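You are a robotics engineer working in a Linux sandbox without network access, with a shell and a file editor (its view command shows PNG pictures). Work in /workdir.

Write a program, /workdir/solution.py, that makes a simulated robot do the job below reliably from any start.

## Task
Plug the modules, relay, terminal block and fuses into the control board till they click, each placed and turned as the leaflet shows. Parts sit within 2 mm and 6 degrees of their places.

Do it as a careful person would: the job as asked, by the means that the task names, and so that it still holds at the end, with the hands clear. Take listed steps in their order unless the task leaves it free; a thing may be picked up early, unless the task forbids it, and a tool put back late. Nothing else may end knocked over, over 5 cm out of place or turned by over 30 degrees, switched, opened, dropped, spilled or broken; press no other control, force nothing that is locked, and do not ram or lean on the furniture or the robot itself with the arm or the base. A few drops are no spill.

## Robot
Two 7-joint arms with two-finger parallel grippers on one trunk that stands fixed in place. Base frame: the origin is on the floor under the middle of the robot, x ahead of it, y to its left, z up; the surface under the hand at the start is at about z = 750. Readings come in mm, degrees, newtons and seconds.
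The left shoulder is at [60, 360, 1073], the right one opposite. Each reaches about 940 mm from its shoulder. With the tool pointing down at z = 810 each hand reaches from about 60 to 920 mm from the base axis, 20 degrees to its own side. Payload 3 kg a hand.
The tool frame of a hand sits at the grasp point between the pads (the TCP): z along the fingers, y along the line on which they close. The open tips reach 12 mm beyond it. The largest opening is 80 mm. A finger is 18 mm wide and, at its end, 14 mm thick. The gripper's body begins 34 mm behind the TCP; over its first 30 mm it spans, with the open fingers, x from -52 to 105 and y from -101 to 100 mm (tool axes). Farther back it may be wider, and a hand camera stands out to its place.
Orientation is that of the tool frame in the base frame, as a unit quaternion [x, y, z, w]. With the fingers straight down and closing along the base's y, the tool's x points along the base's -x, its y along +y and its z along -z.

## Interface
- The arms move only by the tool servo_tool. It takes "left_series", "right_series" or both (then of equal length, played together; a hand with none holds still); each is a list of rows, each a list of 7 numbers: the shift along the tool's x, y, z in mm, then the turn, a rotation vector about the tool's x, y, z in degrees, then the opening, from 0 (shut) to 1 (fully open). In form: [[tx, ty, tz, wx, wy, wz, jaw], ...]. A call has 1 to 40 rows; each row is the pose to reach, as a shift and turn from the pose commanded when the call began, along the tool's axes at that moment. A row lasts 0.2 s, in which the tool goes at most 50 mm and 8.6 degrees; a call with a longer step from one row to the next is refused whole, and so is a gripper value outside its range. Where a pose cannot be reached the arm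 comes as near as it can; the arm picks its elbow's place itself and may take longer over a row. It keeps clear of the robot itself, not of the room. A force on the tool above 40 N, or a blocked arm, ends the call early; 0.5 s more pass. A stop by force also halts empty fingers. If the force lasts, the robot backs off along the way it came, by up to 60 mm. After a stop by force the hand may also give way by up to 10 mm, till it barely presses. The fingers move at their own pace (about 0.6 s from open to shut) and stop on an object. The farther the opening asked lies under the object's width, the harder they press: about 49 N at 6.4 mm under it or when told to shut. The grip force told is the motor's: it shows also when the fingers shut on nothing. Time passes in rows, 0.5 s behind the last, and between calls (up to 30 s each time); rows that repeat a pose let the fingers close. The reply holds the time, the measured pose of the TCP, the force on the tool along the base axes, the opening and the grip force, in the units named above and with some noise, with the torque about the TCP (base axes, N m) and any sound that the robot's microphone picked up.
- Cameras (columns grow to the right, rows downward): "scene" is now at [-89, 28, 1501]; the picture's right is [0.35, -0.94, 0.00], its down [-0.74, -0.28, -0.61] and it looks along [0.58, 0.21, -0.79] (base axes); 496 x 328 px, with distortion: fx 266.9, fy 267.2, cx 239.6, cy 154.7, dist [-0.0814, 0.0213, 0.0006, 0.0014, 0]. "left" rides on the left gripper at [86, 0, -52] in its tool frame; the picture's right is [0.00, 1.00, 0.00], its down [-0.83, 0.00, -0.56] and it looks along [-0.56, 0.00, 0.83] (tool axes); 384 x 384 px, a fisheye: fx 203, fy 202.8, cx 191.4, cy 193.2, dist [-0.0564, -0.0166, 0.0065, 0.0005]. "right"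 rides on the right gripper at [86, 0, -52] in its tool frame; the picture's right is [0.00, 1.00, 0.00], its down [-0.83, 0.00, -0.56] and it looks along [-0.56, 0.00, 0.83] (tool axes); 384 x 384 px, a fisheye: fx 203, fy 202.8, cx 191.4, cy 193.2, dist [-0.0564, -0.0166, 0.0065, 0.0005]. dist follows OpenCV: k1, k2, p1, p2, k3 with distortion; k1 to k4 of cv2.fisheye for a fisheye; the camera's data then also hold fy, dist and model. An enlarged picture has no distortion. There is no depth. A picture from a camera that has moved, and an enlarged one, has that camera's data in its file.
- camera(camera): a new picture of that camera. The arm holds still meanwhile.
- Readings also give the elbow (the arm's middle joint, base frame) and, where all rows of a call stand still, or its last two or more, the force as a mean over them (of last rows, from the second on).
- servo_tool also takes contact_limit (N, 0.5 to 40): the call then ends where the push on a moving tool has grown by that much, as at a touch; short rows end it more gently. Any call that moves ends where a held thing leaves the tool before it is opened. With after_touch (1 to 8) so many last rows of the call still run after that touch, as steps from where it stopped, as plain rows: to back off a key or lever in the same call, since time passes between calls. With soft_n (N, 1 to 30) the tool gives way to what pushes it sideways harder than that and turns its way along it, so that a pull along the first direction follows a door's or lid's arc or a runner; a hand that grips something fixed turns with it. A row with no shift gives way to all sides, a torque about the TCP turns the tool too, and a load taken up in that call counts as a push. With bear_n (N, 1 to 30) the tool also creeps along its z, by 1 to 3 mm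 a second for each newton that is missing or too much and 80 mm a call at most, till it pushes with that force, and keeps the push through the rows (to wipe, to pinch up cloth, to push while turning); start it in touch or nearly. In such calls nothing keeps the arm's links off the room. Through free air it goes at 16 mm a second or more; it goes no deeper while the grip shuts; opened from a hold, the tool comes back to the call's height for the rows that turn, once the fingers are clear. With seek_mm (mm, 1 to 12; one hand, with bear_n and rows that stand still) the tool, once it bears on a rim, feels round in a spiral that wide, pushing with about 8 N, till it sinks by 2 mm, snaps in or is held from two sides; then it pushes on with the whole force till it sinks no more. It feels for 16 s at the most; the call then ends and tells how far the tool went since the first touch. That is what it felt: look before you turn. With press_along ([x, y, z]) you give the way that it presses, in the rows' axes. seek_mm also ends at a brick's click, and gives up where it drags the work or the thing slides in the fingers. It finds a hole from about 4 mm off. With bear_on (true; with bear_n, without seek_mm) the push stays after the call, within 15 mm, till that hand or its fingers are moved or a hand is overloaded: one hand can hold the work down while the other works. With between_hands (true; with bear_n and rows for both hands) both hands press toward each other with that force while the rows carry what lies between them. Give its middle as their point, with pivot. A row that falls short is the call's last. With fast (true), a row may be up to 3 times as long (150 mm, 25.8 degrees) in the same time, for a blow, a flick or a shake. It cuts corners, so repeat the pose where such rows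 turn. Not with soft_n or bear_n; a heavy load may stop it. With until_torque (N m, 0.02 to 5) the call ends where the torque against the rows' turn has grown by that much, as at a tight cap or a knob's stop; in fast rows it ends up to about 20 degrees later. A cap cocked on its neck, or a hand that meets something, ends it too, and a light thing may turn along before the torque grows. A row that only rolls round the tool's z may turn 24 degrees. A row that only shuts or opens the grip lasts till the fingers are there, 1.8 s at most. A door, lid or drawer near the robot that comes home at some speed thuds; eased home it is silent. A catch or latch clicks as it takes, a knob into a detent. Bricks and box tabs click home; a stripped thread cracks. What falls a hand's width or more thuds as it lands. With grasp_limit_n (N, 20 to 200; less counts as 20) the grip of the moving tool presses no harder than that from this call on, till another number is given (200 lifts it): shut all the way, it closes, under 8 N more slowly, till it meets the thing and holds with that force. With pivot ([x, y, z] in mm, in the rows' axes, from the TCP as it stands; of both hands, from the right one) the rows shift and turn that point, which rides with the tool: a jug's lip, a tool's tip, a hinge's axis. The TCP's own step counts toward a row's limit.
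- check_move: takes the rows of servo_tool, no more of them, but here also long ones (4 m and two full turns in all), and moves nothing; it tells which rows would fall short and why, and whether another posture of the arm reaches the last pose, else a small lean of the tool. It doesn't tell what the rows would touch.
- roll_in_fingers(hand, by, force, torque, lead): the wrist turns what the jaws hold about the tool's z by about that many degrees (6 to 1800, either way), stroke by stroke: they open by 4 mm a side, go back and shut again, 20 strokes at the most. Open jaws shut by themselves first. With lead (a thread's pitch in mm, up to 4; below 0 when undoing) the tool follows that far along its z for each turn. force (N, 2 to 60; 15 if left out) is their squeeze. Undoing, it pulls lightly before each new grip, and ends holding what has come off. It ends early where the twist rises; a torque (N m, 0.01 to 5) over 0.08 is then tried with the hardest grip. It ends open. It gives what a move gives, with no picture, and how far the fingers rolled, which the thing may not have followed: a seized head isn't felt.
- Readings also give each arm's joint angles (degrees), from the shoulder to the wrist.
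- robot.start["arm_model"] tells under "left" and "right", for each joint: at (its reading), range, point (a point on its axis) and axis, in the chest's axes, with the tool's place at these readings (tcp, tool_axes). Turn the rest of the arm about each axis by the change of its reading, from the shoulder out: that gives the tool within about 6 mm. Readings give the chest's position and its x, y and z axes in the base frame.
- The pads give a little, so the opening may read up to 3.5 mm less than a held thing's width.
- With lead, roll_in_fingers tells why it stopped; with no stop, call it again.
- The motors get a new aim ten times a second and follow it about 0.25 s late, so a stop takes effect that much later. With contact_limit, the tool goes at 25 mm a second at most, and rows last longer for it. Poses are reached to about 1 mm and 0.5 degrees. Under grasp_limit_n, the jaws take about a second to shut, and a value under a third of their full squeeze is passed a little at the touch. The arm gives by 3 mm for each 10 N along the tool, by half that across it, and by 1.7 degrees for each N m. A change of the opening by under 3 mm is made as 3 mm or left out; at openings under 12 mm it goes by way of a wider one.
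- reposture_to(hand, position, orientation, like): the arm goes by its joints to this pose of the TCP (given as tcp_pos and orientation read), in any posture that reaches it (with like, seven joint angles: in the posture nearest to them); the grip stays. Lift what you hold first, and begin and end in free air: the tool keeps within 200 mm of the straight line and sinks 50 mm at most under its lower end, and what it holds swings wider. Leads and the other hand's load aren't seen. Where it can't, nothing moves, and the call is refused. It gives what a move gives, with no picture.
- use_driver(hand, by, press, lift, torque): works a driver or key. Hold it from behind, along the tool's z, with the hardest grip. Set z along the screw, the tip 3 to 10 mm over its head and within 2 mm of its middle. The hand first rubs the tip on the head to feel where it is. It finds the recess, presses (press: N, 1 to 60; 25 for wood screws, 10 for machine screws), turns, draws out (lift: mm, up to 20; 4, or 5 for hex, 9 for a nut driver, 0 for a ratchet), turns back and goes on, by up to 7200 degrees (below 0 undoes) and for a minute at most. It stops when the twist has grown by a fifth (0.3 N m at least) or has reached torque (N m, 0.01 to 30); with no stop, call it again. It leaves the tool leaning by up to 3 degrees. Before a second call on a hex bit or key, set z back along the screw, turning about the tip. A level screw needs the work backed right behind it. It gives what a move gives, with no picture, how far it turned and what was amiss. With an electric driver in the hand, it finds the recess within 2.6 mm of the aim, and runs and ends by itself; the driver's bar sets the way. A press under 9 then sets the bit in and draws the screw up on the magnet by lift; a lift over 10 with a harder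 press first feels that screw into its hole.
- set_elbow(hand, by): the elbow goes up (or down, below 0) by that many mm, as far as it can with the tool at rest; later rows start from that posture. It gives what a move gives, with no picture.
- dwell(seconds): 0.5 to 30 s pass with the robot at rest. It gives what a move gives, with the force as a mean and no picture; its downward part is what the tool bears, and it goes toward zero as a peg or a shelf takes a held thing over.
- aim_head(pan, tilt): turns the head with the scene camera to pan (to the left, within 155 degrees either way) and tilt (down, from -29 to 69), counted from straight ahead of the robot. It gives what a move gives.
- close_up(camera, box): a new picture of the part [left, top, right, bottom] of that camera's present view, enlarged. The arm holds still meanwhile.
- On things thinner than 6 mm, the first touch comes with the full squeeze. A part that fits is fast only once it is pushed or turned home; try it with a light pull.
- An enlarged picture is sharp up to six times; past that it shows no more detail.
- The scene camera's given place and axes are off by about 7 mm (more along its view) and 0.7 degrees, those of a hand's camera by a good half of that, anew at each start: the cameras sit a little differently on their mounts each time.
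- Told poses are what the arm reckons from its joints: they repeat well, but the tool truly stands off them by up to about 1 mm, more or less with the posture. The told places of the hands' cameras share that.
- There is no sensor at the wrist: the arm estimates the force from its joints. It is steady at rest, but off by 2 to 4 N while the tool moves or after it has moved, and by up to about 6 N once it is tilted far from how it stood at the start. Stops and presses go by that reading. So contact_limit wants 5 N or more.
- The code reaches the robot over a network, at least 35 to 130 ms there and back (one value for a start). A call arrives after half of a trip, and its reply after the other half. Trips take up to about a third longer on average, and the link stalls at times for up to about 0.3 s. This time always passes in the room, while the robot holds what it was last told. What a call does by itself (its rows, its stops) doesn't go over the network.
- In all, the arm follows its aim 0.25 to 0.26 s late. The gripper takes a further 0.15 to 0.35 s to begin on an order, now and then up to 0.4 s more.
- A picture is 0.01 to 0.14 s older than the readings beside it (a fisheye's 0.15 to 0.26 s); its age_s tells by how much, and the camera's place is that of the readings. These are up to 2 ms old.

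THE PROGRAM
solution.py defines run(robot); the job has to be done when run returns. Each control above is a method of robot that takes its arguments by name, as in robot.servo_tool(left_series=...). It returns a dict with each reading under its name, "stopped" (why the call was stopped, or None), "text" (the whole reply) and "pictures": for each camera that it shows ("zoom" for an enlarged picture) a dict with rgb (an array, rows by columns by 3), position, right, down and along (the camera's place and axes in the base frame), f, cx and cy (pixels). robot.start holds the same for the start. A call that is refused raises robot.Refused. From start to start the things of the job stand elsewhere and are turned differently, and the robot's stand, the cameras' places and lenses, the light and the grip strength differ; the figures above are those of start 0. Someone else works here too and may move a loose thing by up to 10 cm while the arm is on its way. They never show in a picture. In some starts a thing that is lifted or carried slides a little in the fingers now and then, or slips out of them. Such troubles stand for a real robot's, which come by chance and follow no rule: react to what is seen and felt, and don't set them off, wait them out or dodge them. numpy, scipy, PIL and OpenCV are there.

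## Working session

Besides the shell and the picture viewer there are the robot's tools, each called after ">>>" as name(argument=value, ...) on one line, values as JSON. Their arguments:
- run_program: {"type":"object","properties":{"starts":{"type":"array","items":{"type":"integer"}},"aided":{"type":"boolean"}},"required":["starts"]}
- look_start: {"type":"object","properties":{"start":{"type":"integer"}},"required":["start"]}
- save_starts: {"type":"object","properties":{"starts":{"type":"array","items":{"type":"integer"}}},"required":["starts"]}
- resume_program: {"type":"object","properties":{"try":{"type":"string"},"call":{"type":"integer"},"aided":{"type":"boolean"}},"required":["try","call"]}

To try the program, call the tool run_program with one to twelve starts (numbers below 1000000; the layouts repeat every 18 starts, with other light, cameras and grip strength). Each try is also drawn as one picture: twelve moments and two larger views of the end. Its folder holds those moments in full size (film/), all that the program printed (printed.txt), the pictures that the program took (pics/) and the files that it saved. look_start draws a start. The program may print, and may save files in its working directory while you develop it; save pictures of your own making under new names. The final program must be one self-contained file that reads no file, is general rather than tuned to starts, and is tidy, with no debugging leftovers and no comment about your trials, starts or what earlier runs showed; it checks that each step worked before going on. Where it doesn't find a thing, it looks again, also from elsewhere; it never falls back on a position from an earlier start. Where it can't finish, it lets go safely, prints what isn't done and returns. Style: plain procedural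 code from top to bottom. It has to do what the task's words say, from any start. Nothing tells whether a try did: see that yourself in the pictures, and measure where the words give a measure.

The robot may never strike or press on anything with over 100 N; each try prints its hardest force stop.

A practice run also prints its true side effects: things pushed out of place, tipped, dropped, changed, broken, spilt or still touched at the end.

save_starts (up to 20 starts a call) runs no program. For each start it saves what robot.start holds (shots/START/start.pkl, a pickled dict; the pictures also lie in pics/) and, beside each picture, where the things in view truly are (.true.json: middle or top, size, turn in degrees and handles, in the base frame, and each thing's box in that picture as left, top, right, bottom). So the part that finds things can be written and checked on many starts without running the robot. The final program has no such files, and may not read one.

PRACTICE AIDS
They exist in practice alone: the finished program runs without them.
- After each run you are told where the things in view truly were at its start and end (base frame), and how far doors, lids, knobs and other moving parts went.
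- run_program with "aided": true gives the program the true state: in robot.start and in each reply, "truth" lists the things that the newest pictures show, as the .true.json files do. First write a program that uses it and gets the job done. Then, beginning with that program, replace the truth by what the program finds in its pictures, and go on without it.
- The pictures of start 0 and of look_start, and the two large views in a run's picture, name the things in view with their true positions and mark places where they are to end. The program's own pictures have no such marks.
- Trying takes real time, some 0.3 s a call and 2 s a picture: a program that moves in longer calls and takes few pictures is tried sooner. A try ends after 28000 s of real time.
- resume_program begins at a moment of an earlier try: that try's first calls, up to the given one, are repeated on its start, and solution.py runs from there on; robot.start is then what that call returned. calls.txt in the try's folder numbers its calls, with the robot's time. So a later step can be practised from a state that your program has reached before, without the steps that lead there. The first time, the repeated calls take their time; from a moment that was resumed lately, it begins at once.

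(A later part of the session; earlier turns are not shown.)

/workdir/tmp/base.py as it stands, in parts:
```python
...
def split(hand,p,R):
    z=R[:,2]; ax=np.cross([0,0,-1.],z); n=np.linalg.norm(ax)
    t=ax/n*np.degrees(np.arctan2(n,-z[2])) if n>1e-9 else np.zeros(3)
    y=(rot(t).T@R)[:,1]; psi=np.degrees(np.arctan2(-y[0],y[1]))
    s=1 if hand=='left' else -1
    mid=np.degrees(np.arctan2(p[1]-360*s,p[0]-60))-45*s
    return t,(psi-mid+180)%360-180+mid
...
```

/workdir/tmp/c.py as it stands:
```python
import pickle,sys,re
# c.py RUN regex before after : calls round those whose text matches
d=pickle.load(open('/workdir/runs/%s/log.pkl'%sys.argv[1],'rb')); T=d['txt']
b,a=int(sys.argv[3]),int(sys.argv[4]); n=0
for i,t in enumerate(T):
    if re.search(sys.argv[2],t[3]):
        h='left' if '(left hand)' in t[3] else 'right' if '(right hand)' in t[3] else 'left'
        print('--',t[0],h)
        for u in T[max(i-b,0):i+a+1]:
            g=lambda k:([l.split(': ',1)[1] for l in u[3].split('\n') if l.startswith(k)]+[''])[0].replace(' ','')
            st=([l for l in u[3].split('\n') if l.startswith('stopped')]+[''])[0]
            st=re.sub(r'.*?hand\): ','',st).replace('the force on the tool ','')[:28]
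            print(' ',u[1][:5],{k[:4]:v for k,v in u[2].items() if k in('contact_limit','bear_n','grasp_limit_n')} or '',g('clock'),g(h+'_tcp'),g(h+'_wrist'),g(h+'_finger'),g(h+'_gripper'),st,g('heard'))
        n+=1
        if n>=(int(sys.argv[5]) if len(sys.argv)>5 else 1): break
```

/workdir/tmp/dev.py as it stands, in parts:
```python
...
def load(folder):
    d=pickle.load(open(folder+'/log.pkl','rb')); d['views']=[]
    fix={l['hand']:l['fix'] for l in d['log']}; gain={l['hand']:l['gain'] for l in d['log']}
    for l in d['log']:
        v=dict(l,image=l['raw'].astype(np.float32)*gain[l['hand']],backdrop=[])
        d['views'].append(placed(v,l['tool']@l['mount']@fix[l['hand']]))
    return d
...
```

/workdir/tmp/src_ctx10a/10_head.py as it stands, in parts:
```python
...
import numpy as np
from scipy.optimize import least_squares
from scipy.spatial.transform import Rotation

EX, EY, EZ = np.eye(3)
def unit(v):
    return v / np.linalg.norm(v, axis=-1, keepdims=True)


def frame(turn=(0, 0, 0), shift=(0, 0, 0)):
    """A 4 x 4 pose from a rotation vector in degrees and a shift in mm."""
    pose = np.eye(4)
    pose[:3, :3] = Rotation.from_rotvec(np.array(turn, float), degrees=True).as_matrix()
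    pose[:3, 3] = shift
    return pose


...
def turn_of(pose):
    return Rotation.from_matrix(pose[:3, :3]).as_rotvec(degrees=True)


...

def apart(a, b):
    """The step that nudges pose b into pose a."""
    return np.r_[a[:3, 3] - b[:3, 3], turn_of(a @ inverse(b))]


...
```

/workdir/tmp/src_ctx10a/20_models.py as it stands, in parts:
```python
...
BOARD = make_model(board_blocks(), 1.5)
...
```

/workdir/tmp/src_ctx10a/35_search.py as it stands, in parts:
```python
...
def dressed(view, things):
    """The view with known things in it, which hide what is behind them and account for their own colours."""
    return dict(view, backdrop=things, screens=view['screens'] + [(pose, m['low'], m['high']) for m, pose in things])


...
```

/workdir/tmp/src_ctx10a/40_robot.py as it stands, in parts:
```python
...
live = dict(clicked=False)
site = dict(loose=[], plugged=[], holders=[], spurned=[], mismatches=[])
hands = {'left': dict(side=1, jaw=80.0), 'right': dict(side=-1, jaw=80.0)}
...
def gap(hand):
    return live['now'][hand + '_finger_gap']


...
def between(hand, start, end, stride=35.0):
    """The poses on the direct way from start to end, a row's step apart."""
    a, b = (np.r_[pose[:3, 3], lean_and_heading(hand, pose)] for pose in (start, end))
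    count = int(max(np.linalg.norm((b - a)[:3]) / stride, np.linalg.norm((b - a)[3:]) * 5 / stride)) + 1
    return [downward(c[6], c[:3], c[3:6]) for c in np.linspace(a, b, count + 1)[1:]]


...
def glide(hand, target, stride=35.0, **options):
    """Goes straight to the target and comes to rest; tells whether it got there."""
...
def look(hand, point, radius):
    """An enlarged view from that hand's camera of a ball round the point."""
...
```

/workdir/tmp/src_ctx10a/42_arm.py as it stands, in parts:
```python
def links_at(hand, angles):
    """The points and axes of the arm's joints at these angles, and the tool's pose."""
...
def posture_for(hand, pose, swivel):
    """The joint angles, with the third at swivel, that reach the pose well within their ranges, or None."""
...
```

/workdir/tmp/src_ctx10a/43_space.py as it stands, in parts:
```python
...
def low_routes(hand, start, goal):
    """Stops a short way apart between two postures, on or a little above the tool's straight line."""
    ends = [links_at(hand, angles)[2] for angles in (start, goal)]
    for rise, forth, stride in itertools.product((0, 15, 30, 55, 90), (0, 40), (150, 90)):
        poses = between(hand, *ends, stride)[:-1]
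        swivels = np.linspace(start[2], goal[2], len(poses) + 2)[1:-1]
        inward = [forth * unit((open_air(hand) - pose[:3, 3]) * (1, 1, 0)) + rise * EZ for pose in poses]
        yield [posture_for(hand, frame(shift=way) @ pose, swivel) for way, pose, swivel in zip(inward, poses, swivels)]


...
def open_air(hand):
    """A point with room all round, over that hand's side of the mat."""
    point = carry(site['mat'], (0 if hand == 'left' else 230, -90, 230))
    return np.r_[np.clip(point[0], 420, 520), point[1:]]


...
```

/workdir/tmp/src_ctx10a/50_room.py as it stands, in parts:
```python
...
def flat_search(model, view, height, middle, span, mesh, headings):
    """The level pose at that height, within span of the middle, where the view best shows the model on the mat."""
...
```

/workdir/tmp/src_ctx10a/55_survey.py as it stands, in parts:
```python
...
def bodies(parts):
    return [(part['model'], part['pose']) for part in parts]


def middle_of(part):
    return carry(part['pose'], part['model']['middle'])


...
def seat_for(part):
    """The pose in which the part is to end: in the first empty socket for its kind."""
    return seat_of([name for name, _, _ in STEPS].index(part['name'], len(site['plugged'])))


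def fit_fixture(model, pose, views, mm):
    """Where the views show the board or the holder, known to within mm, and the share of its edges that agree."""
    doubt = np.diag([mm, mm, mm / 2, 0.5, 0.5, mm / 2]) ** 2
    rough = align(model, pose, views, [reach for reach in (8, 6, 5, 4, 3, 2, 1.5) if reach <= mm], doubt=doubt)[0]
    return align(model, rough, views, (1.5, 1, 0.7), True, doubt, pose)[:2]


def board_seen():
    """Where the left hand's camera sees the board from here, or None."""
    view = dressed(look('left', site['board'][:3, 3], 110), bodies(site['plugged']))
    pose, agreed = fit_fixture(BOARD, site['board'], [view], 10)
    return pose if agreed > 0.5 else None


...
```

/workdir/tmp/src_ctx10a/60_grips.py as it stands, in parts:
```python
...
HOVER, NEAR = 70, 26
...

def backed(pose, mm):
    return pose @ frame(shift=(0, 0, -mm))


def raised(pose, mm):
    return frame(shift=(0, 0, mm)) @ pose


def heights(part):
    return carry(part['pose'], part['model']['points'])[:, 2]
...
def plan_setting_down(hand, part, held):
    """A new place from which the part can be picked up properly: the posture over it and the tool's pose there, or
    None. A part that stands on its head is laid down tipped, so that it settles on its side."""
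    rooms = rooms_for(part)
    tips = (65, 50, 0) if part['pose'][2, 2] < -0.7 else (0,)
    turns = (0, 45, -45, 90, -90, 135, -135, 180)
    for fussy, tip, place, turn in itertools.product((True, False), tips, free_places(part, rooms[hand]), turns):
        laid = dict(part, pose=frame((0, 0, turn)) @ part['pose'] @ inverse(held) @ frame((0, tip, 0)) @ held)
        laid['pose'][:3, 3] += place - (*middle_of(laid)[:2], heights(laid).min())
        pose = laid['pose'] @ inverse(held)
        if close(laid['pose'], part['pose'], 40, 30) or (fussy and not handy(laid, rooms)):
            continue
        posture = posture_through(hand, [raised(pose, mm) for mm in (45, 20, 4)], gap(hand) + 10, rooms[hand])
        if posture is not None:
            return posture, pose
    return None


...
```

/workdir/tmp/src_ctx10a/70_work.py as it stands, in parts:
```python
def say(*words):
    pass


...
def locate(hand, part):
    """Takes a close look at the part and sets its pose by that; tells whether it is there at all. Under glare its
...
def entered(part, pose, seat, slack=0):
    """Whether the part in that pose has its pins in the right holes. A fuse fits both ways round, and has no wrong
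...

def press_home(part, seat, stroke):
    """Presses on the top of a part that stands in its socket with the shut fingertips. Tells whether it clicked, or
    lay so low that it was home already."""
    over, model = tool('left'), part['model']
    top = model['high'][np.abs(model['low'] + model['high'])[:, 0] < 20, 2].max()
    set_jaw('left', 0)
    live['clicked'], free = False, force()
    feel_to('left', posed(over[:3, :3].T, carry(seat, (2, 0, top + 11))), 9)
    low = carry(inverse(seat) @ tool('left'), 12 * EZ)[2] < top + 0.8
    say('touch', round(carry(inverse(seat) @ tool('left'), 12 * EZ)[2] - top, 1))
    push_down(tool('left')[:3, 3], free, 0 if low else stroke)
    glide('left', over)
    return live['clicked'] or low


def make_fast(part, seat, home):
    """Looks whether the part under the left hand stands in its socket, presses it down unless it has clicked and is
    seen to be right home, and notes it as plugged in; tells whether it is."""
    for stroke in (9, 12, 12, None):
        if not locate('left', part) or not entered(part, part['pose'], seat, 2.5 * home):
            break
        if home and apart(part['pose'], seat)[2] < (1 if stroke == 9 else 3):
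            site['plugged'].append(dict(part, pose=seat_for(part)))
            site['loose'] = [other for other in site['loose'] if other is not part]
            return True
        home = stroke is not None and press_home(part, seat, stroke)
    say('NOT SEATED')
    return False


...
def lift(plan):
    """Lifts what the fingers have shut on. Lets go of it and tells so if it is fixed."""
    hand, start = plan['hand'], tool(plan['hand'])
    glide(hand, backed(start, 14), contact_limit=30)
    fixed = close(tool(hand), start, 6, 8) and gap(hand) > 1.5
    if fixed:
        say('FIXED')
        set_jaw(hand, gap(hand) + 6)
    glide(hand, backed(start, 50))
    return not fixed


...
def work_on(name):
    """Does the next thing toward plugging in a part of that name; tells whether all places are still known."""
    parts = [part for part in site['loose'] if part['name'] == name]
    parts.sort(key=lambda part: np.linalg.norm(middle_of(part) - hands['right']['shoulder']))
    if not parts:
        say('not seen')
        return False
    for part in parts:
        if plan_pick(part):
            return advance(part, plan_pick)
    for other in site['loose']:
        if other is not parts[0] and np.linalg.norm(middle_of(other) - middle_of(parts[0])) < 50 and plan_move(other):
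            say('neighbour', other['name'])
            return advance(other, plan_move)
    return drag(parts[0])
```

View /workdir/tmp/a.png

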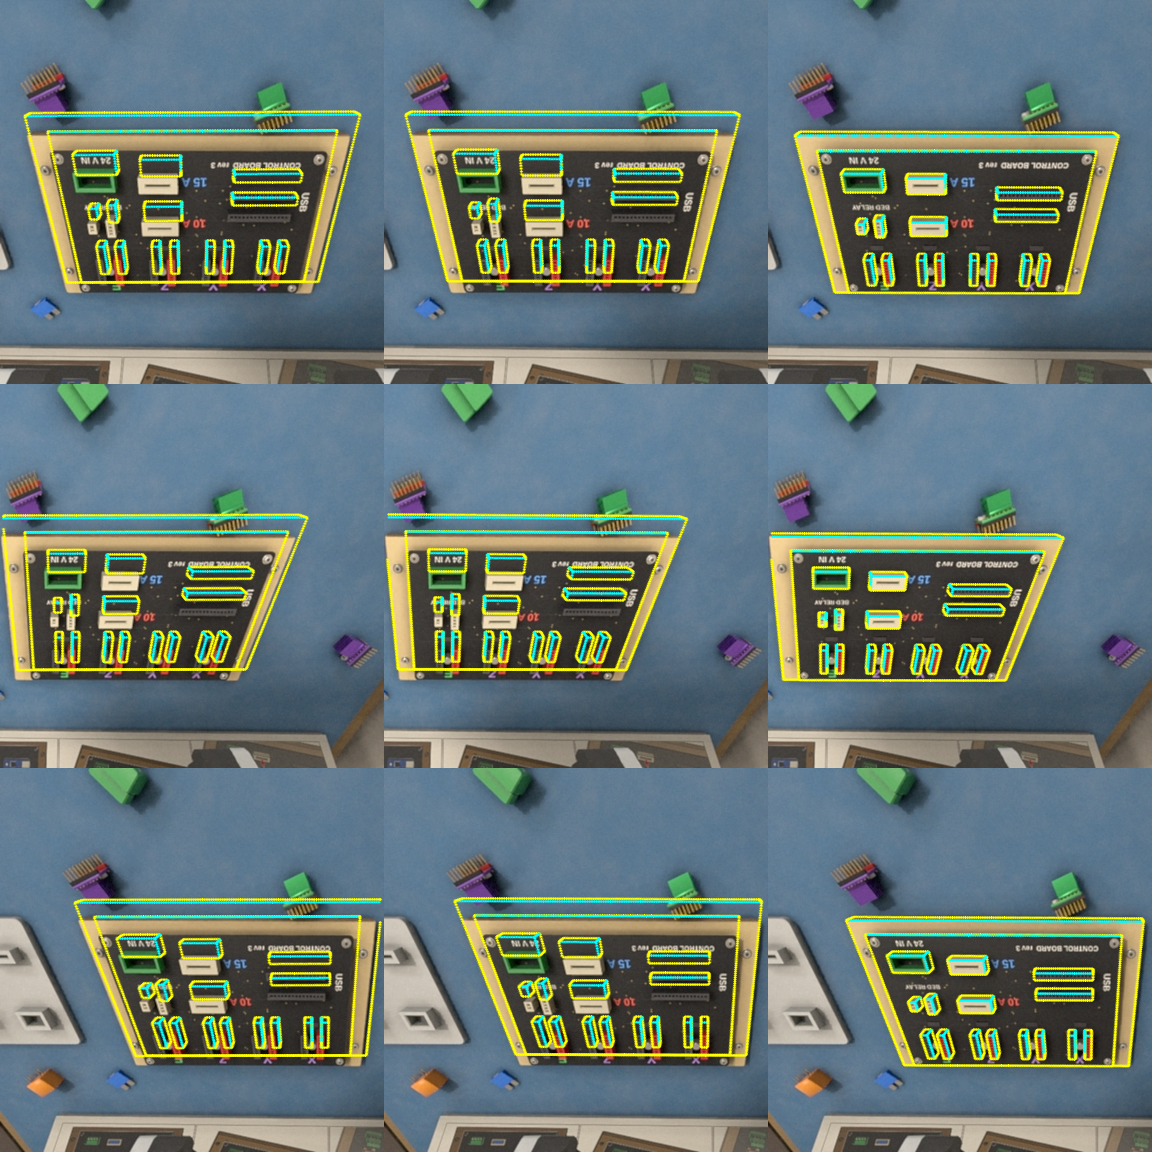

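```bash
cd /workdir; grep -v '^press' runs/034_start42/said.txt | awk '/===== purple/{c++} c>=3' | cut -c1-130 | head -60; grep -n -i 'thud' runs/034_start42/calls.txt | head
```

```text
===== purple driver 254
plan left move [0.,0.,0.,-0.2] 26.8 [-19.8,-77.6,6.7]
locate [0.3,-0.4,0.6,0.6,-0.5,0.3] m2.2 a0.67 low -0.0 tilt 100
locate [-0.4,0.,0.3,0.,0.4,0.1] m2.1 a0.65 low 0.3 tilt 100
down [0.4,0.1,0.5,0.,0.,0.3] low stop
gap 21.6 25.5
LOST [141.6,-113.9,13.3] 0.0 False
survey 2 ['te', 're', 'pu', 'bl', 're', 'gr']
survey 4 ['te', 're', 'pu', 'bl', 'gr', 're']
survey 6 ['te', 're', 'pu', 'bl', 're', 'gr']
===== purple driver 413
plan left move [14.6,-3.2,0.,-102.5] 20.6 [-171.2,1.4,7.]
locate [-1.1,-0.1,-0.,0.5,-1.6,-1.6] m1.9 a0.63 low -0.4 tilt 99
locate [0.1,0.4,0.7,0.2,0.5,-0.4] m1.6 a0.61 low 0.2 tilt 99
down [0.2,0.6,0.4,-0.2,0.,0.] low None
gap 19.9 20.4
set down [149.5,-116.9,15.] 19.9 False
locate [-0.9,0.1,-0.5,0.1,-0.1,0.4] m2.1 a0.73 low -0.3 tilt 100
===== purple driver 478
plan right give [-0.3,0.6,0.,255.8] 20.3 [141.7,-115.8,7.1]
locate [1.2,-2.,1.2,-0.3,-0.1,0.1] m1.8 a0.71 low 0.9 tilt 99
locate [0.2,0.5,-0.,-0.,-0.2,0.] m1.5 a0.67 low 0.9 tilt 99
down [0.4,-0.3,-0.7,0.2,0.1,0.1]  None
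gap 19.9 20.3
plan left plug [-54.8,-0.1,0.,-0.2] 11.2 [89.3,-110.7,81.8]
locate [0.1,-0.5,-0.4,-0.2,0.1,-0.] m2.3 a0.64 low 69.8 tilt 55
locate [-0.3,-0.2,-0.5,-0.,-0.5,0.7] m2.2 a0.63 low 69.3 tilt 55
down [0.2,0.1,-0.4,0.1,0.1,-0.4]  None
gap 10.4 11.2
offered off [-0.3,-0.7,-0.9,-0.2,-0.4,0.7]
held [-0.1,0.2,0.3,0.1,1.8,-0.] a0.64 0
board [-0.6,0.2,1.2,-0.2,0.1,-0.] 0.97
felt [0.6,0.6,5.6,-0.1,-0.4,-0.2]
sought [-1.3,0.6,5.6,-0.2,-1.4,0.3] True [-2.2, 0.0, -0.1]
seek [-0.3,0.5,0.1,-0.1,-1.5,0.3] True
locate [-0.3,0.1,0.5,0.2,-0.5,-0.] m2.5 a0.71 low 21.4 tilt 0
===== purple driver 564
not seen
survey 2 ['te', 're', 'bl', 're', 'gr']
survey 4 ['te', 're', 're', 'bl', 'gr']
survey 6 ['te', 're', 'bl', 're', 'gr']
===== purple driver 671
not seen
survey 2 ['te', 're', 'bl', 're', 'gr']
survey 4 ['te', 're', 'bl', 're', 'gr']
survey 6 ['te', 're', 'bl', 're', 'gr']
===== purple driver 813
not seen
survey 2 ['te', 're', 'bl', 're', 'gr']
survey 4 ['te', 're', 're', 'gr', 'bl']
survey 6 ['te', 're', 're', 'bl', 'gr']
```

```bash
cd /workdir; python3 tmp/c.py 034_start42 'left the|slip|thud' 6 2 3; grep -v '^press' runs/034_start51/said.txt | awk '/===== red/{c++} c>=1' | cut -c1-130 | tail -48
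```

```text
-- 1 purple driver right
  servo {'cont': 7} 123.1 [395.0,145.6,790.8] [0.8,3.3,1.2] 30.2 0.0  
  servo {'cont': 12} 125.7 [395.2,145.7,786.4] [0.9,1.8,-0.4] 30.2 0.1  
  servo {'cont': 7} 127.3 [395.2,145.6,765.3] [2.6,2.7,3.6] 30.2 0.1  
  servo {'gras': 20} 129.3 [395.2,146.0,765.5] [3.3,2.2,2.5] 19.9 18.6  
  servo {'cont': 30} 130.7 [394.6,146.0,779.6] [-0.1,2.1,-1.9] 19.9 18.3  
  servo  131.9 [394.7,146.6,815.2] [2.2,1.0,0.5] 19.9 18.3  
  repos  133.7 [401.6,162.5,817.5] [0.0,0.6,0.2] 12.3 0.2 the held thing left the tool 
  repos  135.3 [424.1,194.5,809.7] [0.4,0.0,0.8] 0.8 0.1  
  servo  136.4 [424.0,194.4,779.4] [-0.2,2.3,2.3] 0.8 0.1  
-- 2 purple driver left
  servo {'cont': 7} 279.3 [470.6,348.9,764.2] [1.6,-1.3,0.5] 30.2 0.1 changed by as much as was as 
  servo {'cont': 8} 280.6 [470.6,348.9,764.3] [1.9,-1.4,-0.3] 30.2 0.0 changed by as much as was as 
  servo {'gras': 20} 282.4 [470.6,349.0,764.3] [2.0,-1.6,-0.4] 21.6 18.6  
  servo {'cont': 30} 283.7 [470.6,349.1,778.2] [1.4,-1.0,-1.7] 21.6 19.3  
  servo  284.9 [471.2,349.2,814.1] [-0.3,-0.6,-1.6] 21.6 19.2  
  repos  286.2 [451.2,269.2,811.3] [2.0,-2.2,-1.4] 21.6 18.5  
  repos  287.7 [432.7,188.5,809.3] [2.2,-3.1,-0.1] 9.5 0.0 the held thing left the tool 
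  servo {'cont': 9} 290.1 [432.9,189.0,769.3] [1.6,-1.7,-0.5] 0.0 35.3  thud
  servo {'cont': 7} 291.7 [432.8,188.2,764.3] [0.6,-2.4,-0.3] 0.0 35.2 changed by as much as was as 
-- 2 purple driver left
  servo {'cont': 8} 280.6 [470.6,348.9,764.3] [1.9,-1.4,-0.3] 30.2 0.0 changed by as much as was as 
  servo {'gras': 20} 282.4 [470.6,349.0,764.3] [2.0,-1.6,-0.4] 21.6 18.6  
  servo {'cont': 30} 283.7 [470.6,349.1,778.2] [1.4,-1.0,-1.7] 21.6 19.3  
  servo  284.9 [471.2,349.2,814.1] [-0.3,-0.6,-1.6] 21.6 19.2  
  repos  286.2 [451.2,269.2,811.3] [2.0,-2.2,-1.4] 21.6 18.5  
  repos  287.7 [432.7,188.5,809.3] [2.2,-3.1,-0.1] 9.5 0.0 the held thing left the tool 
  servo {'cont': 9} 290.1 [432.9,189.0,769.3] [1.6,-1.7,-0.5] 0.0 35.3  thud
  servo {'cont': 7} 291.7 [432.8,188.2,764.3] [0.6,-2.4,-0.3] 0.0 35.2 changed by as much as was as 
  servo {'cont': 8} 293.1 [432.8,188.3,764.3] [0.3,-2.0,-1.6] 0.0 35.7 changed by as much as was as 
locate [0.1,-0.8,0.8,1.,1.,-1.8] m2.5 a0.69 low 70.3 tilt 44
locate [0.1,-0.,0.1,0.2,-0.2,0.3] m2.6 a0.84 low 70.3 tilt 44
down [-0.8,0.4,0.2,0.,-0.,0.]  None
gap 4.2 5.2
offered off [0.2,-0.8,0.9,1.2,0.7,-1.5]
squared [0.,-0.7,1.5] -0.3
turned
held [-0.,-0.1,0.1,0.5,0.,-0.1] a0.56 0
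board [0.1,-0.1,0.5,-0.1,0.1,0.] 0.95
felt [-0.1,-0.,5.7,-0.3,0.3,0.1]
sought [-1.3,1.3,4.9,-0.7,-0.1,-0.4] True [-1.3, 1.4, -0.8]
seek [-0.1,0.8,0.4,-0.5,-0.1,-0.4] True
locate [0.4,0.8,0.4,-2.5,0.9,-0.8] m1.7 a0.75 low 19.5 tilt 3
===== blue fuse 1082
plan right move [-8.4,-9.9,0.,-40.5] 22.2 [274.4,16.4,-0.4]
locate [2.,-0.5,-0.1,1.2,-0.7,-0.4] m2.4 a0.71 low -3.7 tilt 79
locate [0.1,-0.3,0.1,-0.1,0.3,-0.2] m2.1 a0.74 low -3.5 tilt 79
down [-0.5,1.1,3.2,0.2,-0.1,-0.1] low stop
gap 18.4 22.2
set down [184.3,-70.7,18.2] 18.4 False
locate [1.9,1.8,0.9,109.1,-138.3,-0.7] m2.3 a0.71 low -0.8 tilt 101
===== blue fuse 1122
plan right move [0.,0.,0.,177.7] 25.0 [186.8,-67.,3.6]
locate [-3.4,1.5,-2.3,-129.2,119.6,-31.1] m2.6 a0.73 low -2.9 tilt 99
locate [-0.3,0.2,-0.2,-0.5,0.8,0.3] m2.4 a0.71 low -2.9 tilt 99
down [-0.2,-0.1,2.6,0.1,-0.2,0.] low stop
gap 18.6 22.8
set down [136.,-123.,12.3] 18.6 False
locate [4.6,0.4,-1.1,5.6,9.3,14.4] m2.4 a0.66 low -1.7 tilt 88
===== blue fuse 1160
plan right give [0.2,1.9,0.,151.8] 18.5 [139.7,-111.5,0.8]
locate [0.4,-0.4,-0.3,1.2,0.4,-0.] m2.5 a0.67 low -1.7 tilt 87
locate [0.3,-0.,0.3,-0.1,0.2,-0.1] m2.3 a0.73 low -1.4 tilt 87
down [0.2,0.4,1.,-0.1,0.,0.1] low None
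gap 17.6 18.5
plan left plug [-44.8,-0.3,0.,0.1] 5.2 [86.9,-109.6,76.8]
locate [-0.2,-1.3,0.7,0.8,1.7,-1.9] m2.4 a0.67 low 70.3 tilt 44
locate [-0.1,0.2,-0.1,-0.3,-0.1,0.1] m2.4 a0.84 low 70.2 tilt 44
down [-0.,0.1,0.1,-0.1,-0.1,-0.3]  None
gap 4.2 5.2
offered off [-0.3,-1.1,0.6,0.6,1.6,-1.8]
squared [-0.,-1.6,1.8] 0.0
held [0.,0.,1.9,0.1,-0.,-0.1] a0.60 0
board [-0.1,-0.4,0.9,-0.,0.1,0.1] 0.99
felt [-0.2,0.2,6.2,-0.1,-0.1,0.2]
sought [-1.5,-0.7,3.9,-0.5,-0.1,0.3] True [-1.6, -0.8, -2.0]
seek [-0.1,-1.1,-0.2,-0.6,-0.1,0.3] True
locate [0.,0.,-0.6,-0.2,0.6,0.2] m2.2 a0.71 low 19.3 tilt 1
```

```bash
cd /workdir; cat > tmp/q3.py <<'E'
import pickle,sys,re,glob,gc,numpy as np
from scipy.spatial.transform import Rotation as Ro
for f in sorted(glob.glob('runs/02[4-7]_*/log.pkl')+glob.glob('runs/03[24]_*/log.pkl')):
    d=pickle.load(open(f,'rb')); T=d['txt']; mat=d['site'].get('mat'); del d; gc.collect()
    pickle.dump(dict(txt=T,mat=mat),open(f.replace('log.pkl','txt.pkl'),'wb'))
E
python3 tmp/q3.py; cat > tmp/q4.py <<'E'
import pickle,sys,re,glob,gc,numpy as np,json
from scipy.spatial.transform import Rotation as Ro
np.set_printoptions(precision=0,suppress=True)
def g(u,k):
    s=[l.split(': ',1)[1] for l in u[3].split('\n') if l.startswith(k)]
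    return np.array(json.loads(s[0])) if s else None
for f in sorted(glob.glob('runs/*/txt.pkl')):
    d=pickle.load(open(f,'rb')); T=d['txt']; mat=d['mat']
    S=open(f.replace('txt.pkl','said.txt')).read().split('\n')
    for i,u in enumerate(T):
        if 'left the tool' in u[3]:
            h='left' if '(left hand)' in u[3] else 'right'
            a,b=T[i-1],u
            inv=np.linalg.inv(mat); loc=lambda p:(inv@np.r_[p,1])[:3]
            R=mat[:3,:3].T@Ro.from_quat(g(b,h+'_orient')).as_matrix()
            c=g(b,'clock'); nxt=''
            for j,l in enumerate(S):
                if l.startswith('=====') and l.split()[-1].isdigit() and int(l.split()[-1])>c: nxt=re.sub(r'.*\[','[',S[j+1]); break
            print(f[5:16],u[0][:8],u[1][:4],h[0],'t%.0f dt%.1f'%(c,c-g(a,'clock')),'from',loc(g(a,h+'_tcp')),'to',loc(g(b,h+'_tcp')),'x',(R[:,0]*10).round(),'gap',g(a,h+'_finger'),g(b,h+'_finger'),'F',g(a,h+'_gripper'),'->',nxt)
E
python3 tmp/q4.py
```

```text
024_start14 1 purple repo l t165 dt2.2 from [  77. -110.   89.] to [-20. -64. 143.] x [ -0. -10.   0.] gap 10.4 0.0 F 20.9 -> [-185.5,-115.6,7.5]
024_start2/ 7 red fu serv l t1137 dt1.5 from [18. -7. 49.] to [18. -6. 62.] x [10.  0.  0.] gap 4.2 0.0 F 20.4 -> [19.,-6.8,33.3]
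024_start4/ 8 blue f serv l t826 dt1.3 from [ 19. -37.  47.] to [ 18. -38.  58.] x [10.  0.  1.] gap 4.4 0.0 F 21.5 -> [18.6,-36.3,30.1]
024_start7/ 3 purple repo l t356 dt7.2 from [-161.   46.   70.] to [  31. -103.  157.] x [7. 7. 0.] gap 19.9 10.1 F 19.3 -> [-156.,16.4,10.1]
025_start14 4 green  serv l t475 dt1.1 from [-47. -80.  25.] to [-47. -80.  63.] x [  2. -10.   0.] gap 20.1 15.3 F 20.8 -> [-83.3,-89.3,10.1]
025_start14 8 blue f serv l t1258 dt1.4 from [ 18. -36.  47.] to [ 18. -34.  60.] x [10.  0.  1.] gap 4.2 0.0 F 22.0 -> [18.2,-36.2,30.3]
026_start0/ 5 relay repo l t532 dt1.3 from [ 74. -84.  88.] to [ 70. -72.  87.] x [ 5. -8.  3.] gap 14.8 6.7 F 18.4 -> [11.2,-121.7,7.]
026_start6/ 2 purple repo l t421 dt1.8 from [ 31. -40.  91.] to [ 5. -7. 90.] x [-4. -9. -1.] gap 10.6 0.0 F 19.5 -> [73.9,14.2,17.]
026_start8/ 3 purple repo l t445 dt1.5 from [ 33.  -6. 105.] to [23. 20. 94.] x [ -0. -10.   0.] gap 10.6 0.0 F 18.9 -> [39.5,14.4,22.3]
026_start8/ 5 relay serv r t813 dt1.1 from [ 59. -12.  49.] to [ 58. -11.  89.] x [ -0. -10.   0.] gap 19.0 14.1 F 19.9 -> [57.9,-19.9,27.5]
027_start24 2 purple repo r t250 dt2.5 from [ 115. -114.   72.] to [ 100. -110.   80.] x [ 7.  0. -7.] gap 20.0 8.8 F 19.0 -> [-23.2,-163.3,6.5]
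027_start24 6 termin repo l t721 dt1.7 from [ 72. -92.  88.] to [ 68. -78.  87.] x [-7. -7. -4.] gap 20.0 12.2 F 18.1 -> [111.6,-147.7,9.8]
027_start34 3 purple serv r t298 dt1.6 from [ 128. -118.   15.] to [ 128. -118.   29.] x [ 9. -3. -0.] gap 20.0 14.8 F 20.3 -> [122.4,-110.8,7.7]
032_start19 5 relay repo l t586 dt1.7 from [ 67. -57.  89.] to [ 63. -36.  90.] x [ 9. -4.  2.] gap 14.8 0.2 F 19.0 -> [155.9,-9.,12.3]
032_start33 0 proces serv r t161 dt1.2 from [ 239. -116.   27.] to [ 239. -116.   64.] x [-5.  8. -0.] gap 46.1 41.0 F 19.4 -> [262.5,-134.3,7.2]
032_start33 0 proces repo r t238 dt2.7 from [ 265. -133.   62.] to [ 263. -132.   59.] x [ 4. -9. -0.] gap 46.4 37.1 F 17.0 -> not seen
034_start41 4 green  repo l t566 dt1.7 from [ 68. -40.  91.] to [61. 14. 89.] x [ -0. -10.   0.] gap 10.5 0.0 F 20.6 -> [255.8,71.5,8.8]
034_start42 1 purple repo r t134 dt1.8 from [ 183. -152.   64.] to [ 168. -145.   67.] x [ -2. -10.   0.] gap 19.9 12.3 F 18.3 -> [137.1,-166.2,5.7]
034_start42 2 purple repo l t288 dt1.5 from [ 61. -96.  60.] to [ 141. -114.   58.] x [ -2. -10.   0.] gap 21.6 9.5 F 18.5 -> [-171.2,1.4,7.]
034_start44 6 termin serv r t696 dt1.0 from [182. -15.  31.] to [182. -15.  67.] x [7. 7. 0.] gap 19.0 14.2 F 17.6 -> [181.8,-12.6,10.]
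```

```bash
cd /workdir; awk '$2>122 && $2<137' runs/034_start42/calls.txt; cat > solution.py <<'E'
import numpy as np
MODE='shut'; SIDE=0
def run(robot):
    def show(t,r): print(t,r['clock'],r['right_tcp_pos'],r['right_finger_gap'],r['right_gripper_force'],r['stopped'],r.get('heard',''))
    jaw=0 if MODE=='shut' else 19.0/80
    r=robot.servo_tool(right_series=[[0,0,0,0,0,0,jaw]]*3,grasp_limit_n=20); show('grip',r)
    r=robot.servo_tool(right_series=[[0,0,-14,0,0,0,jaw]]*2,contact_limit=30); show('up',r)
    r=robot.servo_tool(right_series=[[0,0,-18,0,0,0,jaw],[0,0,-36,0,0,0,jaw],[0,0,-36,0,0,0,jaw]]); show('up',r)
    for k in range(6):
        if r['stopped']: break
        s=1 if k%2==0 else -1
        r=robot.servo_tool(right_series=[[0,s*3.*i,0,0,0,0,jaw] for i in range(1,11)]); show('side',r)
    robot.dwell(seconds=2)
E
```

```text
88 123.1 s servo_tool
89 123.2 s close_up
90 125.7 s servo_tool
91 127.3 s servo_tool
92 129.3 s servo_tool
93 130.7 s servo_tool
94 131.9 s servo_tool
95 133.7 s reposture_to
96 135.3 s reposture_to
97 136.4 s servo_tool
```

>>> resume_program(try="034_start42", call=91)

```text
start 42: the program ran to its end; ended at 139 s after 6 calls; force stops 0; side effects: mb driver y on the floor; picture: runs/035_start42/film.png
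truly, at the start (base frame, mm): purple driver module middle [549.0, 501.0, 759.0], turned -104.0 degrees; purple driver module middle [402.0, 142.0, 759.0], turned -32.0 degrees; purple driver module middle [470.0, 350.0, 759.0], turned 70.0 degrees; green driver module middle [399.0, 67.0, 759.0], turned 1.0 degrees; processor module middle [446.0, 228.0, 760.0], turned 69.0 degrees; red blade fuse middle [584.0, 158.0, 759.0], turned 120.0 degrees; blue blade fuse middle [457.0, 500.0, 754.0], turned 25.0 degrees; orange relay middle [596.0, 218.0, 760.0], turned -77.0 degrees; terminal block middle [390.0, 318.0, 758.0], turned 89.0 degrees; glue bottle cap middle [520.0, -120.0, 901.0], turned -90.0 degrees; glue bottle middle [520.0, -120.0, 821.0], turned -90.0 degrees; parts holder middle [540.0, 130.0, 759.0], turned -90.0 degrees; control board leaflet middle [782.0, 290.0, 885.0], turned -84.0 degrees; desk lamp middle [901.0, -150.0, 978.0], turned -60.0 degrees
truly, at the end (base frame, mm): purple driver module middle [549.0, 501.0, 759.0], turned -104.0 degrees; purple driver module middle [309.0, 232.0, 7.0], turned 127.0 degrees; purple driver module middle [470.0, 350.0, 759.0], turned 70.0 degrees; green driver module middle [399.0, 67.0, 759.0], turned 1.0 degrees; processor module middle [525.0, 377.0, 781.0], turned -90.0 degrees; red blade fuse middle [584.0, 158.0, 759.0], turned 120.0 degrees; blue blade fuse middle [457.0, 500.0, 754.0], turned 25.0 degrees; orange relay middle [596.0, 218.0, 760.0], turned -77.0 degrees; terminal block middle [390.0, 318.0, 758.0], turned 89.0 degrees; parts holder middle [540.0, 130.0, 759.0], turned -90.0 degrees; glue bottle middle [520.0, -120.0, 821.0], turned -90.0 degrees; glue bottle cap middle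 [520.0, -120.0, 901.0], turned -90.0 degrees; control board leaflet middle [782.0, 290.0, 885.0], turned -84.0 degrees
grip 129.3 [395.0, 145.9, 765.5] 19.9 18.8 None 
up 130.7 [395.0, 146.0, 779.8] 19.9 18.5 None 
up 131.9 [394.5, 146.4, 815.0] 19.9 18.1 None 
side 134.5 [409.9, 172.2, 815.0] 19.9 18.6 None 
side 136.1 [402.4, 158.8, 815.1] 12.3 0.1 stopped in row 5 (right hand): the held thing left the tool; the commanded pose is now the measured one
```

```bash
cd /workdir; cat > tmp/slip.py <<'E'
import numpy as np
from scipy.spatial.transform import Rotation as Ro
MODE='@M'; H=@H; DX=@D
def run(robot):
    jaw=0 if MODE=='shut' else 19.0/80
    r=robot.servo_tool(right_series=[[0,0,0,0,0,0,jaw]]*3,grasp_limit_n=20); f=r['right_gripper_force']
    def go(r,t,n):
        R=Ro.from_quat(r['right_orientation']).as_matrix(); d=R.T@(np.array(t)-r['right_tcp_pos'])
        return robot.servo_tool(right_series=[[*map(float,d*i/n),0,0,0,jaw] for i in range(1,n+1)])
    r=go(r,[395,146,765.5+H],3)
    for k in range(10):
        if r['stopped']: break
        r=go(r,[450+DX,150+25*(k%2),765.5+H],6)
    print(MODE,H,f,'k',k,r['clock'],r['right_tcp_pos'],r['right_finger_gap'],r['stopped'] and r['stopped'][:60])
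    robot.dwell(seconds=2)
E
mk(){ sed "s/@M/$1/;s/@H/$2/;s/@D/$3/" tmp/slip.py > solution.py; }; mk pos 50 0; cat > tmp/mk.sh <<'E'
cd /workdir; sed "s/@M/$1/;s/@H/$2/;s/@D/$3/" tmp/slip.py > solution.py
E
chmod +x tmp/mk.sh
```

```text
(no output)
```

>>> resume_program(try="034_start42", call=91)

```text
start 42: the program ran to its end; ended at 151 s after 13 calls; force stops 0; side effects: mb driver y is still touched; picture: runs/036_start42/film.png
truly, at the start (base frame, mm): purple driver module middle [549.0, 501.0, 759.0], turned -104.0 degrees; purple driver module middle [402.0, 142.0, 759.0], turned -32.0 degrees; purple driver module middle [470.0, 350.0, 759.0], turned 70.0 degrees; green driver module middle [399.0, 67.0, 759.0], turned 1.0 degrees; processor module middle [446.0, 228.0, 760.0], turned 69.0 degrees; red blade fuse middle [584.0, 158.0, 759.0], turned 120.0 degrees; blue blade fuse middle [457.0, 500.0, 754.0], turned 25.0 degrees; orange relay middle [596.0, 218.0, 760.0], turned -77.0 degrees; terminal block middle [390.0, 318.0, 758.0], turned 89.0 degrees; glue bottle cap middle [520.0, -120.0, 901.0], turned -90.0 degrees; glue bottle middle [520.0, -120.0, 821.0], turned -90.0 degrees; parts holder middle [540.0, 130.0, 759.0], turned -90.0 degrees; control board leaflet middle [782.0, 290.0, 885.0], turned -84.0 degrees; desk lamp middle [901.0, -150.0, 978.0], turned -60.0 degrees
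truly, at the end (base frame, mm): purple driver module middle [549.0, 501.0, 759.0], turned -104.0 degrees; purple driver module middle [456.0, 171.0, 809.0], turned -31.0 degrees; purple driver module middle [470.0, 350.0, 759.0], turned 70.0 degrees; green driver module middle [399.0, 67.0, 759.0], turned 1.0 degrees; processor module middle [525.0, 377.0, 781.0], turned -90.0 degrees; orange relay middle [596.0, 218.0, 760.0], turned -77.0 degrees; terminal block middle [390.0, 318.0, 758.0], turned 89.0 degrees; parts holder middle [540.0, 130.0, 759.0], turned -90.0 degrees; glue bottle middle [520.0, -120.0, 821.0], turned -90.0 degrees; glue bottle cap middle [520.0, -120.0, 901.0], turned -90.0 degrees; control board leaflet middle [782.0, 290.0, 885.0], turned -84.0 degrees
pos 50 18.8 k 9 148.6 [449.4, 175.4, 815.1] 19.9 None
```

```bash
cd /workdir
rm -f tmp/slip.py tmp/mk.sh; cat > tmp/q5.py <<'E'
import glob,re,collections,numpy as np
R=collections.defaultdict(list)
for f in sorted(glob.glob('runs/03[24]_*/said.txt')):
    L=open(f).read().split('\n');name=None
    for i,l in enumerate(L):
        if l.startswith('====='): name=l.split()[-2]
        if l.startswith('press') and l.split()[3]=='True' and L[i-1].startswith('press') and L[i-1].split()[3]=='False':
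            z=lambda s:float(s.split()[2].strip('[]').split(',')[2]); F=lambda s:float(s.split()[1].strip('[]').split(',')[2])
            j=i
            while L[j].startswith('press'): j+=1
            R[name].append((z(L[i-1])-z(L[j-1]),F(L[i-1])))
for k,v in R.items(): print(k,len(v),np.percentile(v,[0,10,50,90,100],axis=0).round(1).T.tolist())
E
python3 tmp/q5.py; sed -n 1,60p tmp/off.py; cat tmp/h4.py | head -50
```

```text
processor 21 [[1.4, 1.8, 2.9, 3.4, 3.7], [11.4, 12.9, 18.2, 22.2, 29.6]]
driver 72 [[1.8, 2.4, 2.9, 4.6, 5.0], [9.5, 12.8, 19.0, 25.2, 27.9]]
relay 18 [[1.1, 1.3, 2.3, 3.7, 4.3], [17.9, 19.9, 22.6, 26.1, 26.4]]
block 19 [[0.8, 0.9, 1.0, 1.2, 1.3], [9.9, 11.6, 15.8, 21.9, 24.0]]
fuse 37 [[1.1, 1.3, 2.6, 4.6, 6.9], [9.2, 10.8, 14.6, 28.0, 29.4]]
exec(open('/workdir/tmp/s6.py').read().split("def support")[0])
import time
if not os.path.exists('/workdir/tmp/poses.pkl'):
    R=pickle.load(open('/workdir/tmp/cands.pkl','rb')); out=[]
    for res in R:
        L=[]
        for t,C in res:
            good=[c for c in C if (lambda e:e[0]<7 and abs(e[1])<12 and abs(e[2])<15)(wrong(t,c[0]))] or C
            pose=max(good,key=lambda c:c[1])[0]; M=MODELS[SHORT[t['name']]]
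            L.append((SHORT[t['name']],nudged(pose,np.r_[np.array(t['centre'])-carry(pose,M['middle']),0,0,0]),len(good)<len(C)))
        out.append(L)
    pickle.dump(out,open('/workdir/tmp/poses.pkl','wb'))
POSES=pickle.load(open('/workdir/tmp/poses.pkl','rb'))
class Fake:
    class Refused(Exception): pass
    def reposture_to(s,hand,position,orientation,like):
        n=dict(live['now']); n[hand+'_tcp_pos']=position; n[hand+'_orientation']=orientation; n[hand+'_joint angles']=like; n['stopped']=None; s.n+=1; return n
def world(s):
    r=Fake(); r.n=0; r.start=pickle.load(open(f'/workdir/shots/{s}/start.pkl','rb')); set_up(r)
    d=registered(s); V=tagged(d,'whole'); measure_site(V[1],d['board']); site['plugged']=[]; site['loose']=[]; find_holder(V[1])
    site['loose']=[dict(name=n,model=MODELS[n],pose=p) for n,p,_ in POSES[s]]
    for h in ('right','left'):
        assert park(h); hands[h]['parked']=joints(h)
    return r
def tell(part,plan):
    if plan is None: return 'NONE'
    T=part['pose']@plan['at']; lh=lean_and_heading(plan['hand'],T)
    a=np.degrees(np.arccos(min(1,np.abs(plan["at"][:3,1]).max())))
    return plan['hand'][0]+plan['use'][0]+('' if plan['use']!='move' and np.linalg.norm(lh[:2])<15 else '[l%d a%d%s]'%(np.linalg.norm(lh[:2]),a,'XYZ'[np.abs(plan['at'][:3,1]).argmax()]))
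exec(open('/workdir/tmp/off.py').read())
# carry routes offline: prints max extra height and number of legs
_sw=swing_to; LEG=[]
def swing_to(hand,angles):
    LEG.append((joints(hand),angles)); return _sw(hand,angles)
def put(hand,angles,g):
    _sw(hand,angles); live['now']=dict(live['now'],**{hand+'_finger_gap':g}); hands[hand]['jaw']=0
def go(hand,goal):
    LEG.clear(); t=time.time(); ok=travel(hand,goal)
    if not ok: return 'FAIL'
    z=max(links_at(hand,q)[2][2,3] for a,b in LEG for q in np.linspace(a,b,6))-site['mat'][2,3]
    return '%d/%.0f%s'%(len(LEG),z,'(%.0fs)'%(time.time()-t) if time.time()-t>3 else '')
def rest(hand):
    put(hand,hands[hand]['parked'],30); hands[hand]['jaw']=30
def job(s):
    world(s); out=[]
    for k,(name,_,_) in enumerate(STEPS):
        part=max((p for p in site['loose'] if p['name']==name),key=lambda p:-p['pose'][1,3]); o=name[:2]+':'
        for _ in range(2):
            plan=plan_pick(part)
            if plan is None: o+='none'; break
            h=plan['hand']; held=inverse(plan['at']); site['loose']=[p for p in site['loose'] if p is not part]
            put(h,posture_for(h,backed(plan['pose'],50),plan['posture'][2]),plan['width'])
            if plan['use']=='give':
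                g=plan_offering(part,held); o+='o'+go(h,g); put(h,g,plan['width'])
                q=dict(part,pose=links_at(h,g)[2]@held); plan=plan_taking(q,top_grips(q,standing()),links_at(h,g)); rest(h); h='left'
                put(h,posture_for(h,plan['pose'],plan['posture'][2]),plan['width'])
            if plan['use']=='plug':
                o+='p'+go(h,plugging(seat_for(part),plan['at'],plan['width'],standing())); rest(h); break
            r=plan_setting_down(h,part,held); o+='m'+go(h,r[0]); rest(h)
            part['pose']=r[1]@held; site['loose'].append(part)
        out.append(o); site['loose']=[p for p in site['loose'] if p is not part]; site['plugged'].append(dict(part,pose=seat_of(k)))
    return ' '.join([str(s)]+out)
with Pool(2) as p: print('\n'.join(p.map(job,list(map(int,sys.argv[1:])) or range(18),1)))
```

```bash
cd /workdir; python3 - <<'E'
import re
def sub(f,a,b):
    s=open(f).read(); assert s.count(a)==1,(f,a,s.count(a)); open(f,'w').write(s.replace(a,b))
sub('src/55_survey.py','''    view = dressed(look('left', site['board'][:3, 3], 110), bodies(site['plugged']))
    pose, agreed = fit_fixture(BOARD, site['board'], [view], 10)
    return pose if agreed > 0.5 else None
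''','''    middle, heading = site['board'][:3, 3], int(turn_of(site['board'])[2])
    view = dressed(look('left', middle, 110), bodies(site['plugged']))
    pose, agreed = fit_fixture(BOARD, site['board'], [view], 10)
    if agreed < 0.75:
        rough = flat_search(BOARD, view, middle[2], middle, 170, 2, range(heading - 8, heading + 9, 2))[0]
        pose, agreed = max((pose, agreed), fit_fixture(BOARD, rough, [view], 10), key=lambda fit: fit[1])
    say('board seen', apart(pose, site['board']), round(agreed, 2))
    return pose if agreed > 0.5 else None
''')
sub('src/70_work.py','''def press_home(part, seat, stroke):
    """Presses on the top of a part that stands in its socket with the shut fingertips. Tells whether it clicked, or
    lay so low that it was home already."""
''','''def press_home(part, seat, stroke, home):
    """Presses on the top of a part that stands in its socket with the shut fingertips, and less hard if it has
    clicked home before and lies low. Tells whether it has clicked, now or before."""
''')
sub('src/70_work.py','''free, 0 if low else stroke)
    glide('left', over)
    return live['clicked'] or low
''','''free, 0 if low and home else stroke)
    glide('left', over)
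    return live['clicked'] or home
''')
sub('src/70_work.py','''    """Looks whether the part under the left hand stands in its socket, presses it down unless it has clicked and is
    seen to be right home, and notes it as plugged in; tells whether it is."""
    for stroke in (9, 12, 12, None):
        if not locate('left', part) or not entered(part, part['pose'], seat, 2.5 * home):
            break
        if home and apart(part['pose'], seat)[2] < (1 if stroke == 9 else 3):
''','''    """Looks whether the part under the left hand stands in its socket, presses it down unless it has clicked and is
    seen to be right home, and notes it as plugged in; tells whether it is. A part that lies low and stays silent
    under repeated firm presses was home already."""
    for presses, stroke in enumerate((9, 12, 12, None)):
        if not locate('left', part) or not entered(part, part['pose'], seat, 2.5 * home):
            break
        height = apart(part['pose'], seat)[2]
        if (home and height < (3 if presses else 1.2)) or (presses > 1 and height < 2):
''')
sub('src/70_work.py','press_home(part, seat, stroke)\n','press_home(part, seat, stroke, home)\n')
sub('src/70_work.py','''    parts.sort(key=lambda part: np.linalg.norm(middle_of(part) - hands['right']['shoulder']))
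''','''    parts.sort(key=lambda part: (not entered(part, part['pose'], seat_for(part), 3),
                                 np.linalg.norm(middle_of(part) - hands['right']['shoulder'])))
''')
sub('src/70_work.py','''    glide(hand, backed(start, 50))
    return not fixed''','''    glide(hand, backed(start, 50 if fixed else NEAR))
    return not fixed''')
sub('src/60_grips.py','''[raised(pose, mm) for mm in (45, 20, 4)], gap(hand) + 10''','''[raised(pose, mm) for mm in (NEAR, 45, 4)], gap(hand) + 10''')
sub('src/43_space.py','''    """Stops a short way apart between two postures, on or a little above the tool's straight line."""
    ends = [links_at(hand, angles)[2] for angles in (start, goal)]
    for rise, forth, stride in itertools.product((0, 15, 30, 55, 90), (0, 40), (150, 90)):
        poses = between(hand, *ends, stride)[:-1]
        swivels = np.linspace(start[2], goal[2], len(poses) + 2)[1:-1]
        inward = [forth * unit((open_air(hand) - pose[:3, 3]) * (1, 1, 0)) + rise * EZ for pose in poses]
        yield [posture_for(hand, frame(shift=way) @ pose, swivel) for way, pose, swivel in zip(inward, poses, swivels)]
''','''    """Stops a short way apart between two postures, on or a little above the tool's straight line, and if need be
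    straight above its ends."""
    first, last = (links_at(hand, angles)[2] for angles in (start, goal))
    for rise, forth, stride in itertools.product((0, 12, 25, 40, 60, 90), (0, 40), (150, 90)):
        poses = [frame(shift=forth * unit((open_air(hand) - pose[:3, 3]) * (1, 1, 0))) @ pose
                 for pose in between(hand, first, last, stride)[:-1]]
        swivels = np.linspace(start[2], goal[2], len(poses) + 2)
        stops = [posture_for(hand, raised(pose, rise), swivel) for pose, swivel in zip([first, *poses, last], swivels)]
        yield from (stops[1:-1], stops[:-1], stops[1:], stops)[:4 if rise else 1]
''')
sub('src/60_grips.py','''def backed(pose, mm):
    return pose @ frame(shift=(0, 0, -mm))


def raised(pose, mm):
    return frame(shift=(0, 0, mm)) @ pose


''','')
sub('src/10_head.py','''def apart(a, b):''','''def backed(pose, mm):
    return pose @ frame(shift=(0, 0, -mm))


def raised(pose, mm):
    return frame(shift=(0, 0, mm)) @ pose


def apart(a, b):''')
sub('src/10_head.py','from scipy.optimize import least_squares\n','')
E
sed -i 's/backed(plan\[.pose.\],50)/backed(plan["pose"],26)/' tmp/h4.py; sed -i '1i from scipy.optimize import least_squares' tmp/dev.py; time python3 tmp/h4.py 2>&1 | tail -20
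```

```text
    pose = links_at(hand, angles)[2]
           ~~~~~~~~^^^^^^^^^^^^^^
  File "/workdir/src/42_arm.py", line 5, in links_at
    for at, point, axis, angle in zip(model['at'], np.array(model['point']), unit(np.array(model['axis'])), angles):
                                  ~~~^^^^^^^^^^^^^^^^^^^^^^^^^^^^^^^^^^^^^^^^^^^^^^^^^^^^^^^^^^^^^^^^^^^^^^^^^^^^^^
TypeError: 'NoneType' object is not iterable
"""

The above exception was the direct cause of the following exception:

Traceback (most recent call last):
  File "/workdir/tmp/h4.py", line 34, in <module>
    with Pool(2) as p: print('\n'.join(p.map(job,list(map(int,sys.argv[1:])) or range(18),1)))
                                       ~~~~~^^^^^^^^^^^^^^^^^^^^^^^^^^^^^^^^^^^^^^^^^^^^^^^^
TypeError: 'NoneType' object is not iterable
real	1m27.054s
user	2m45.823s
sys	0m0.541s
```

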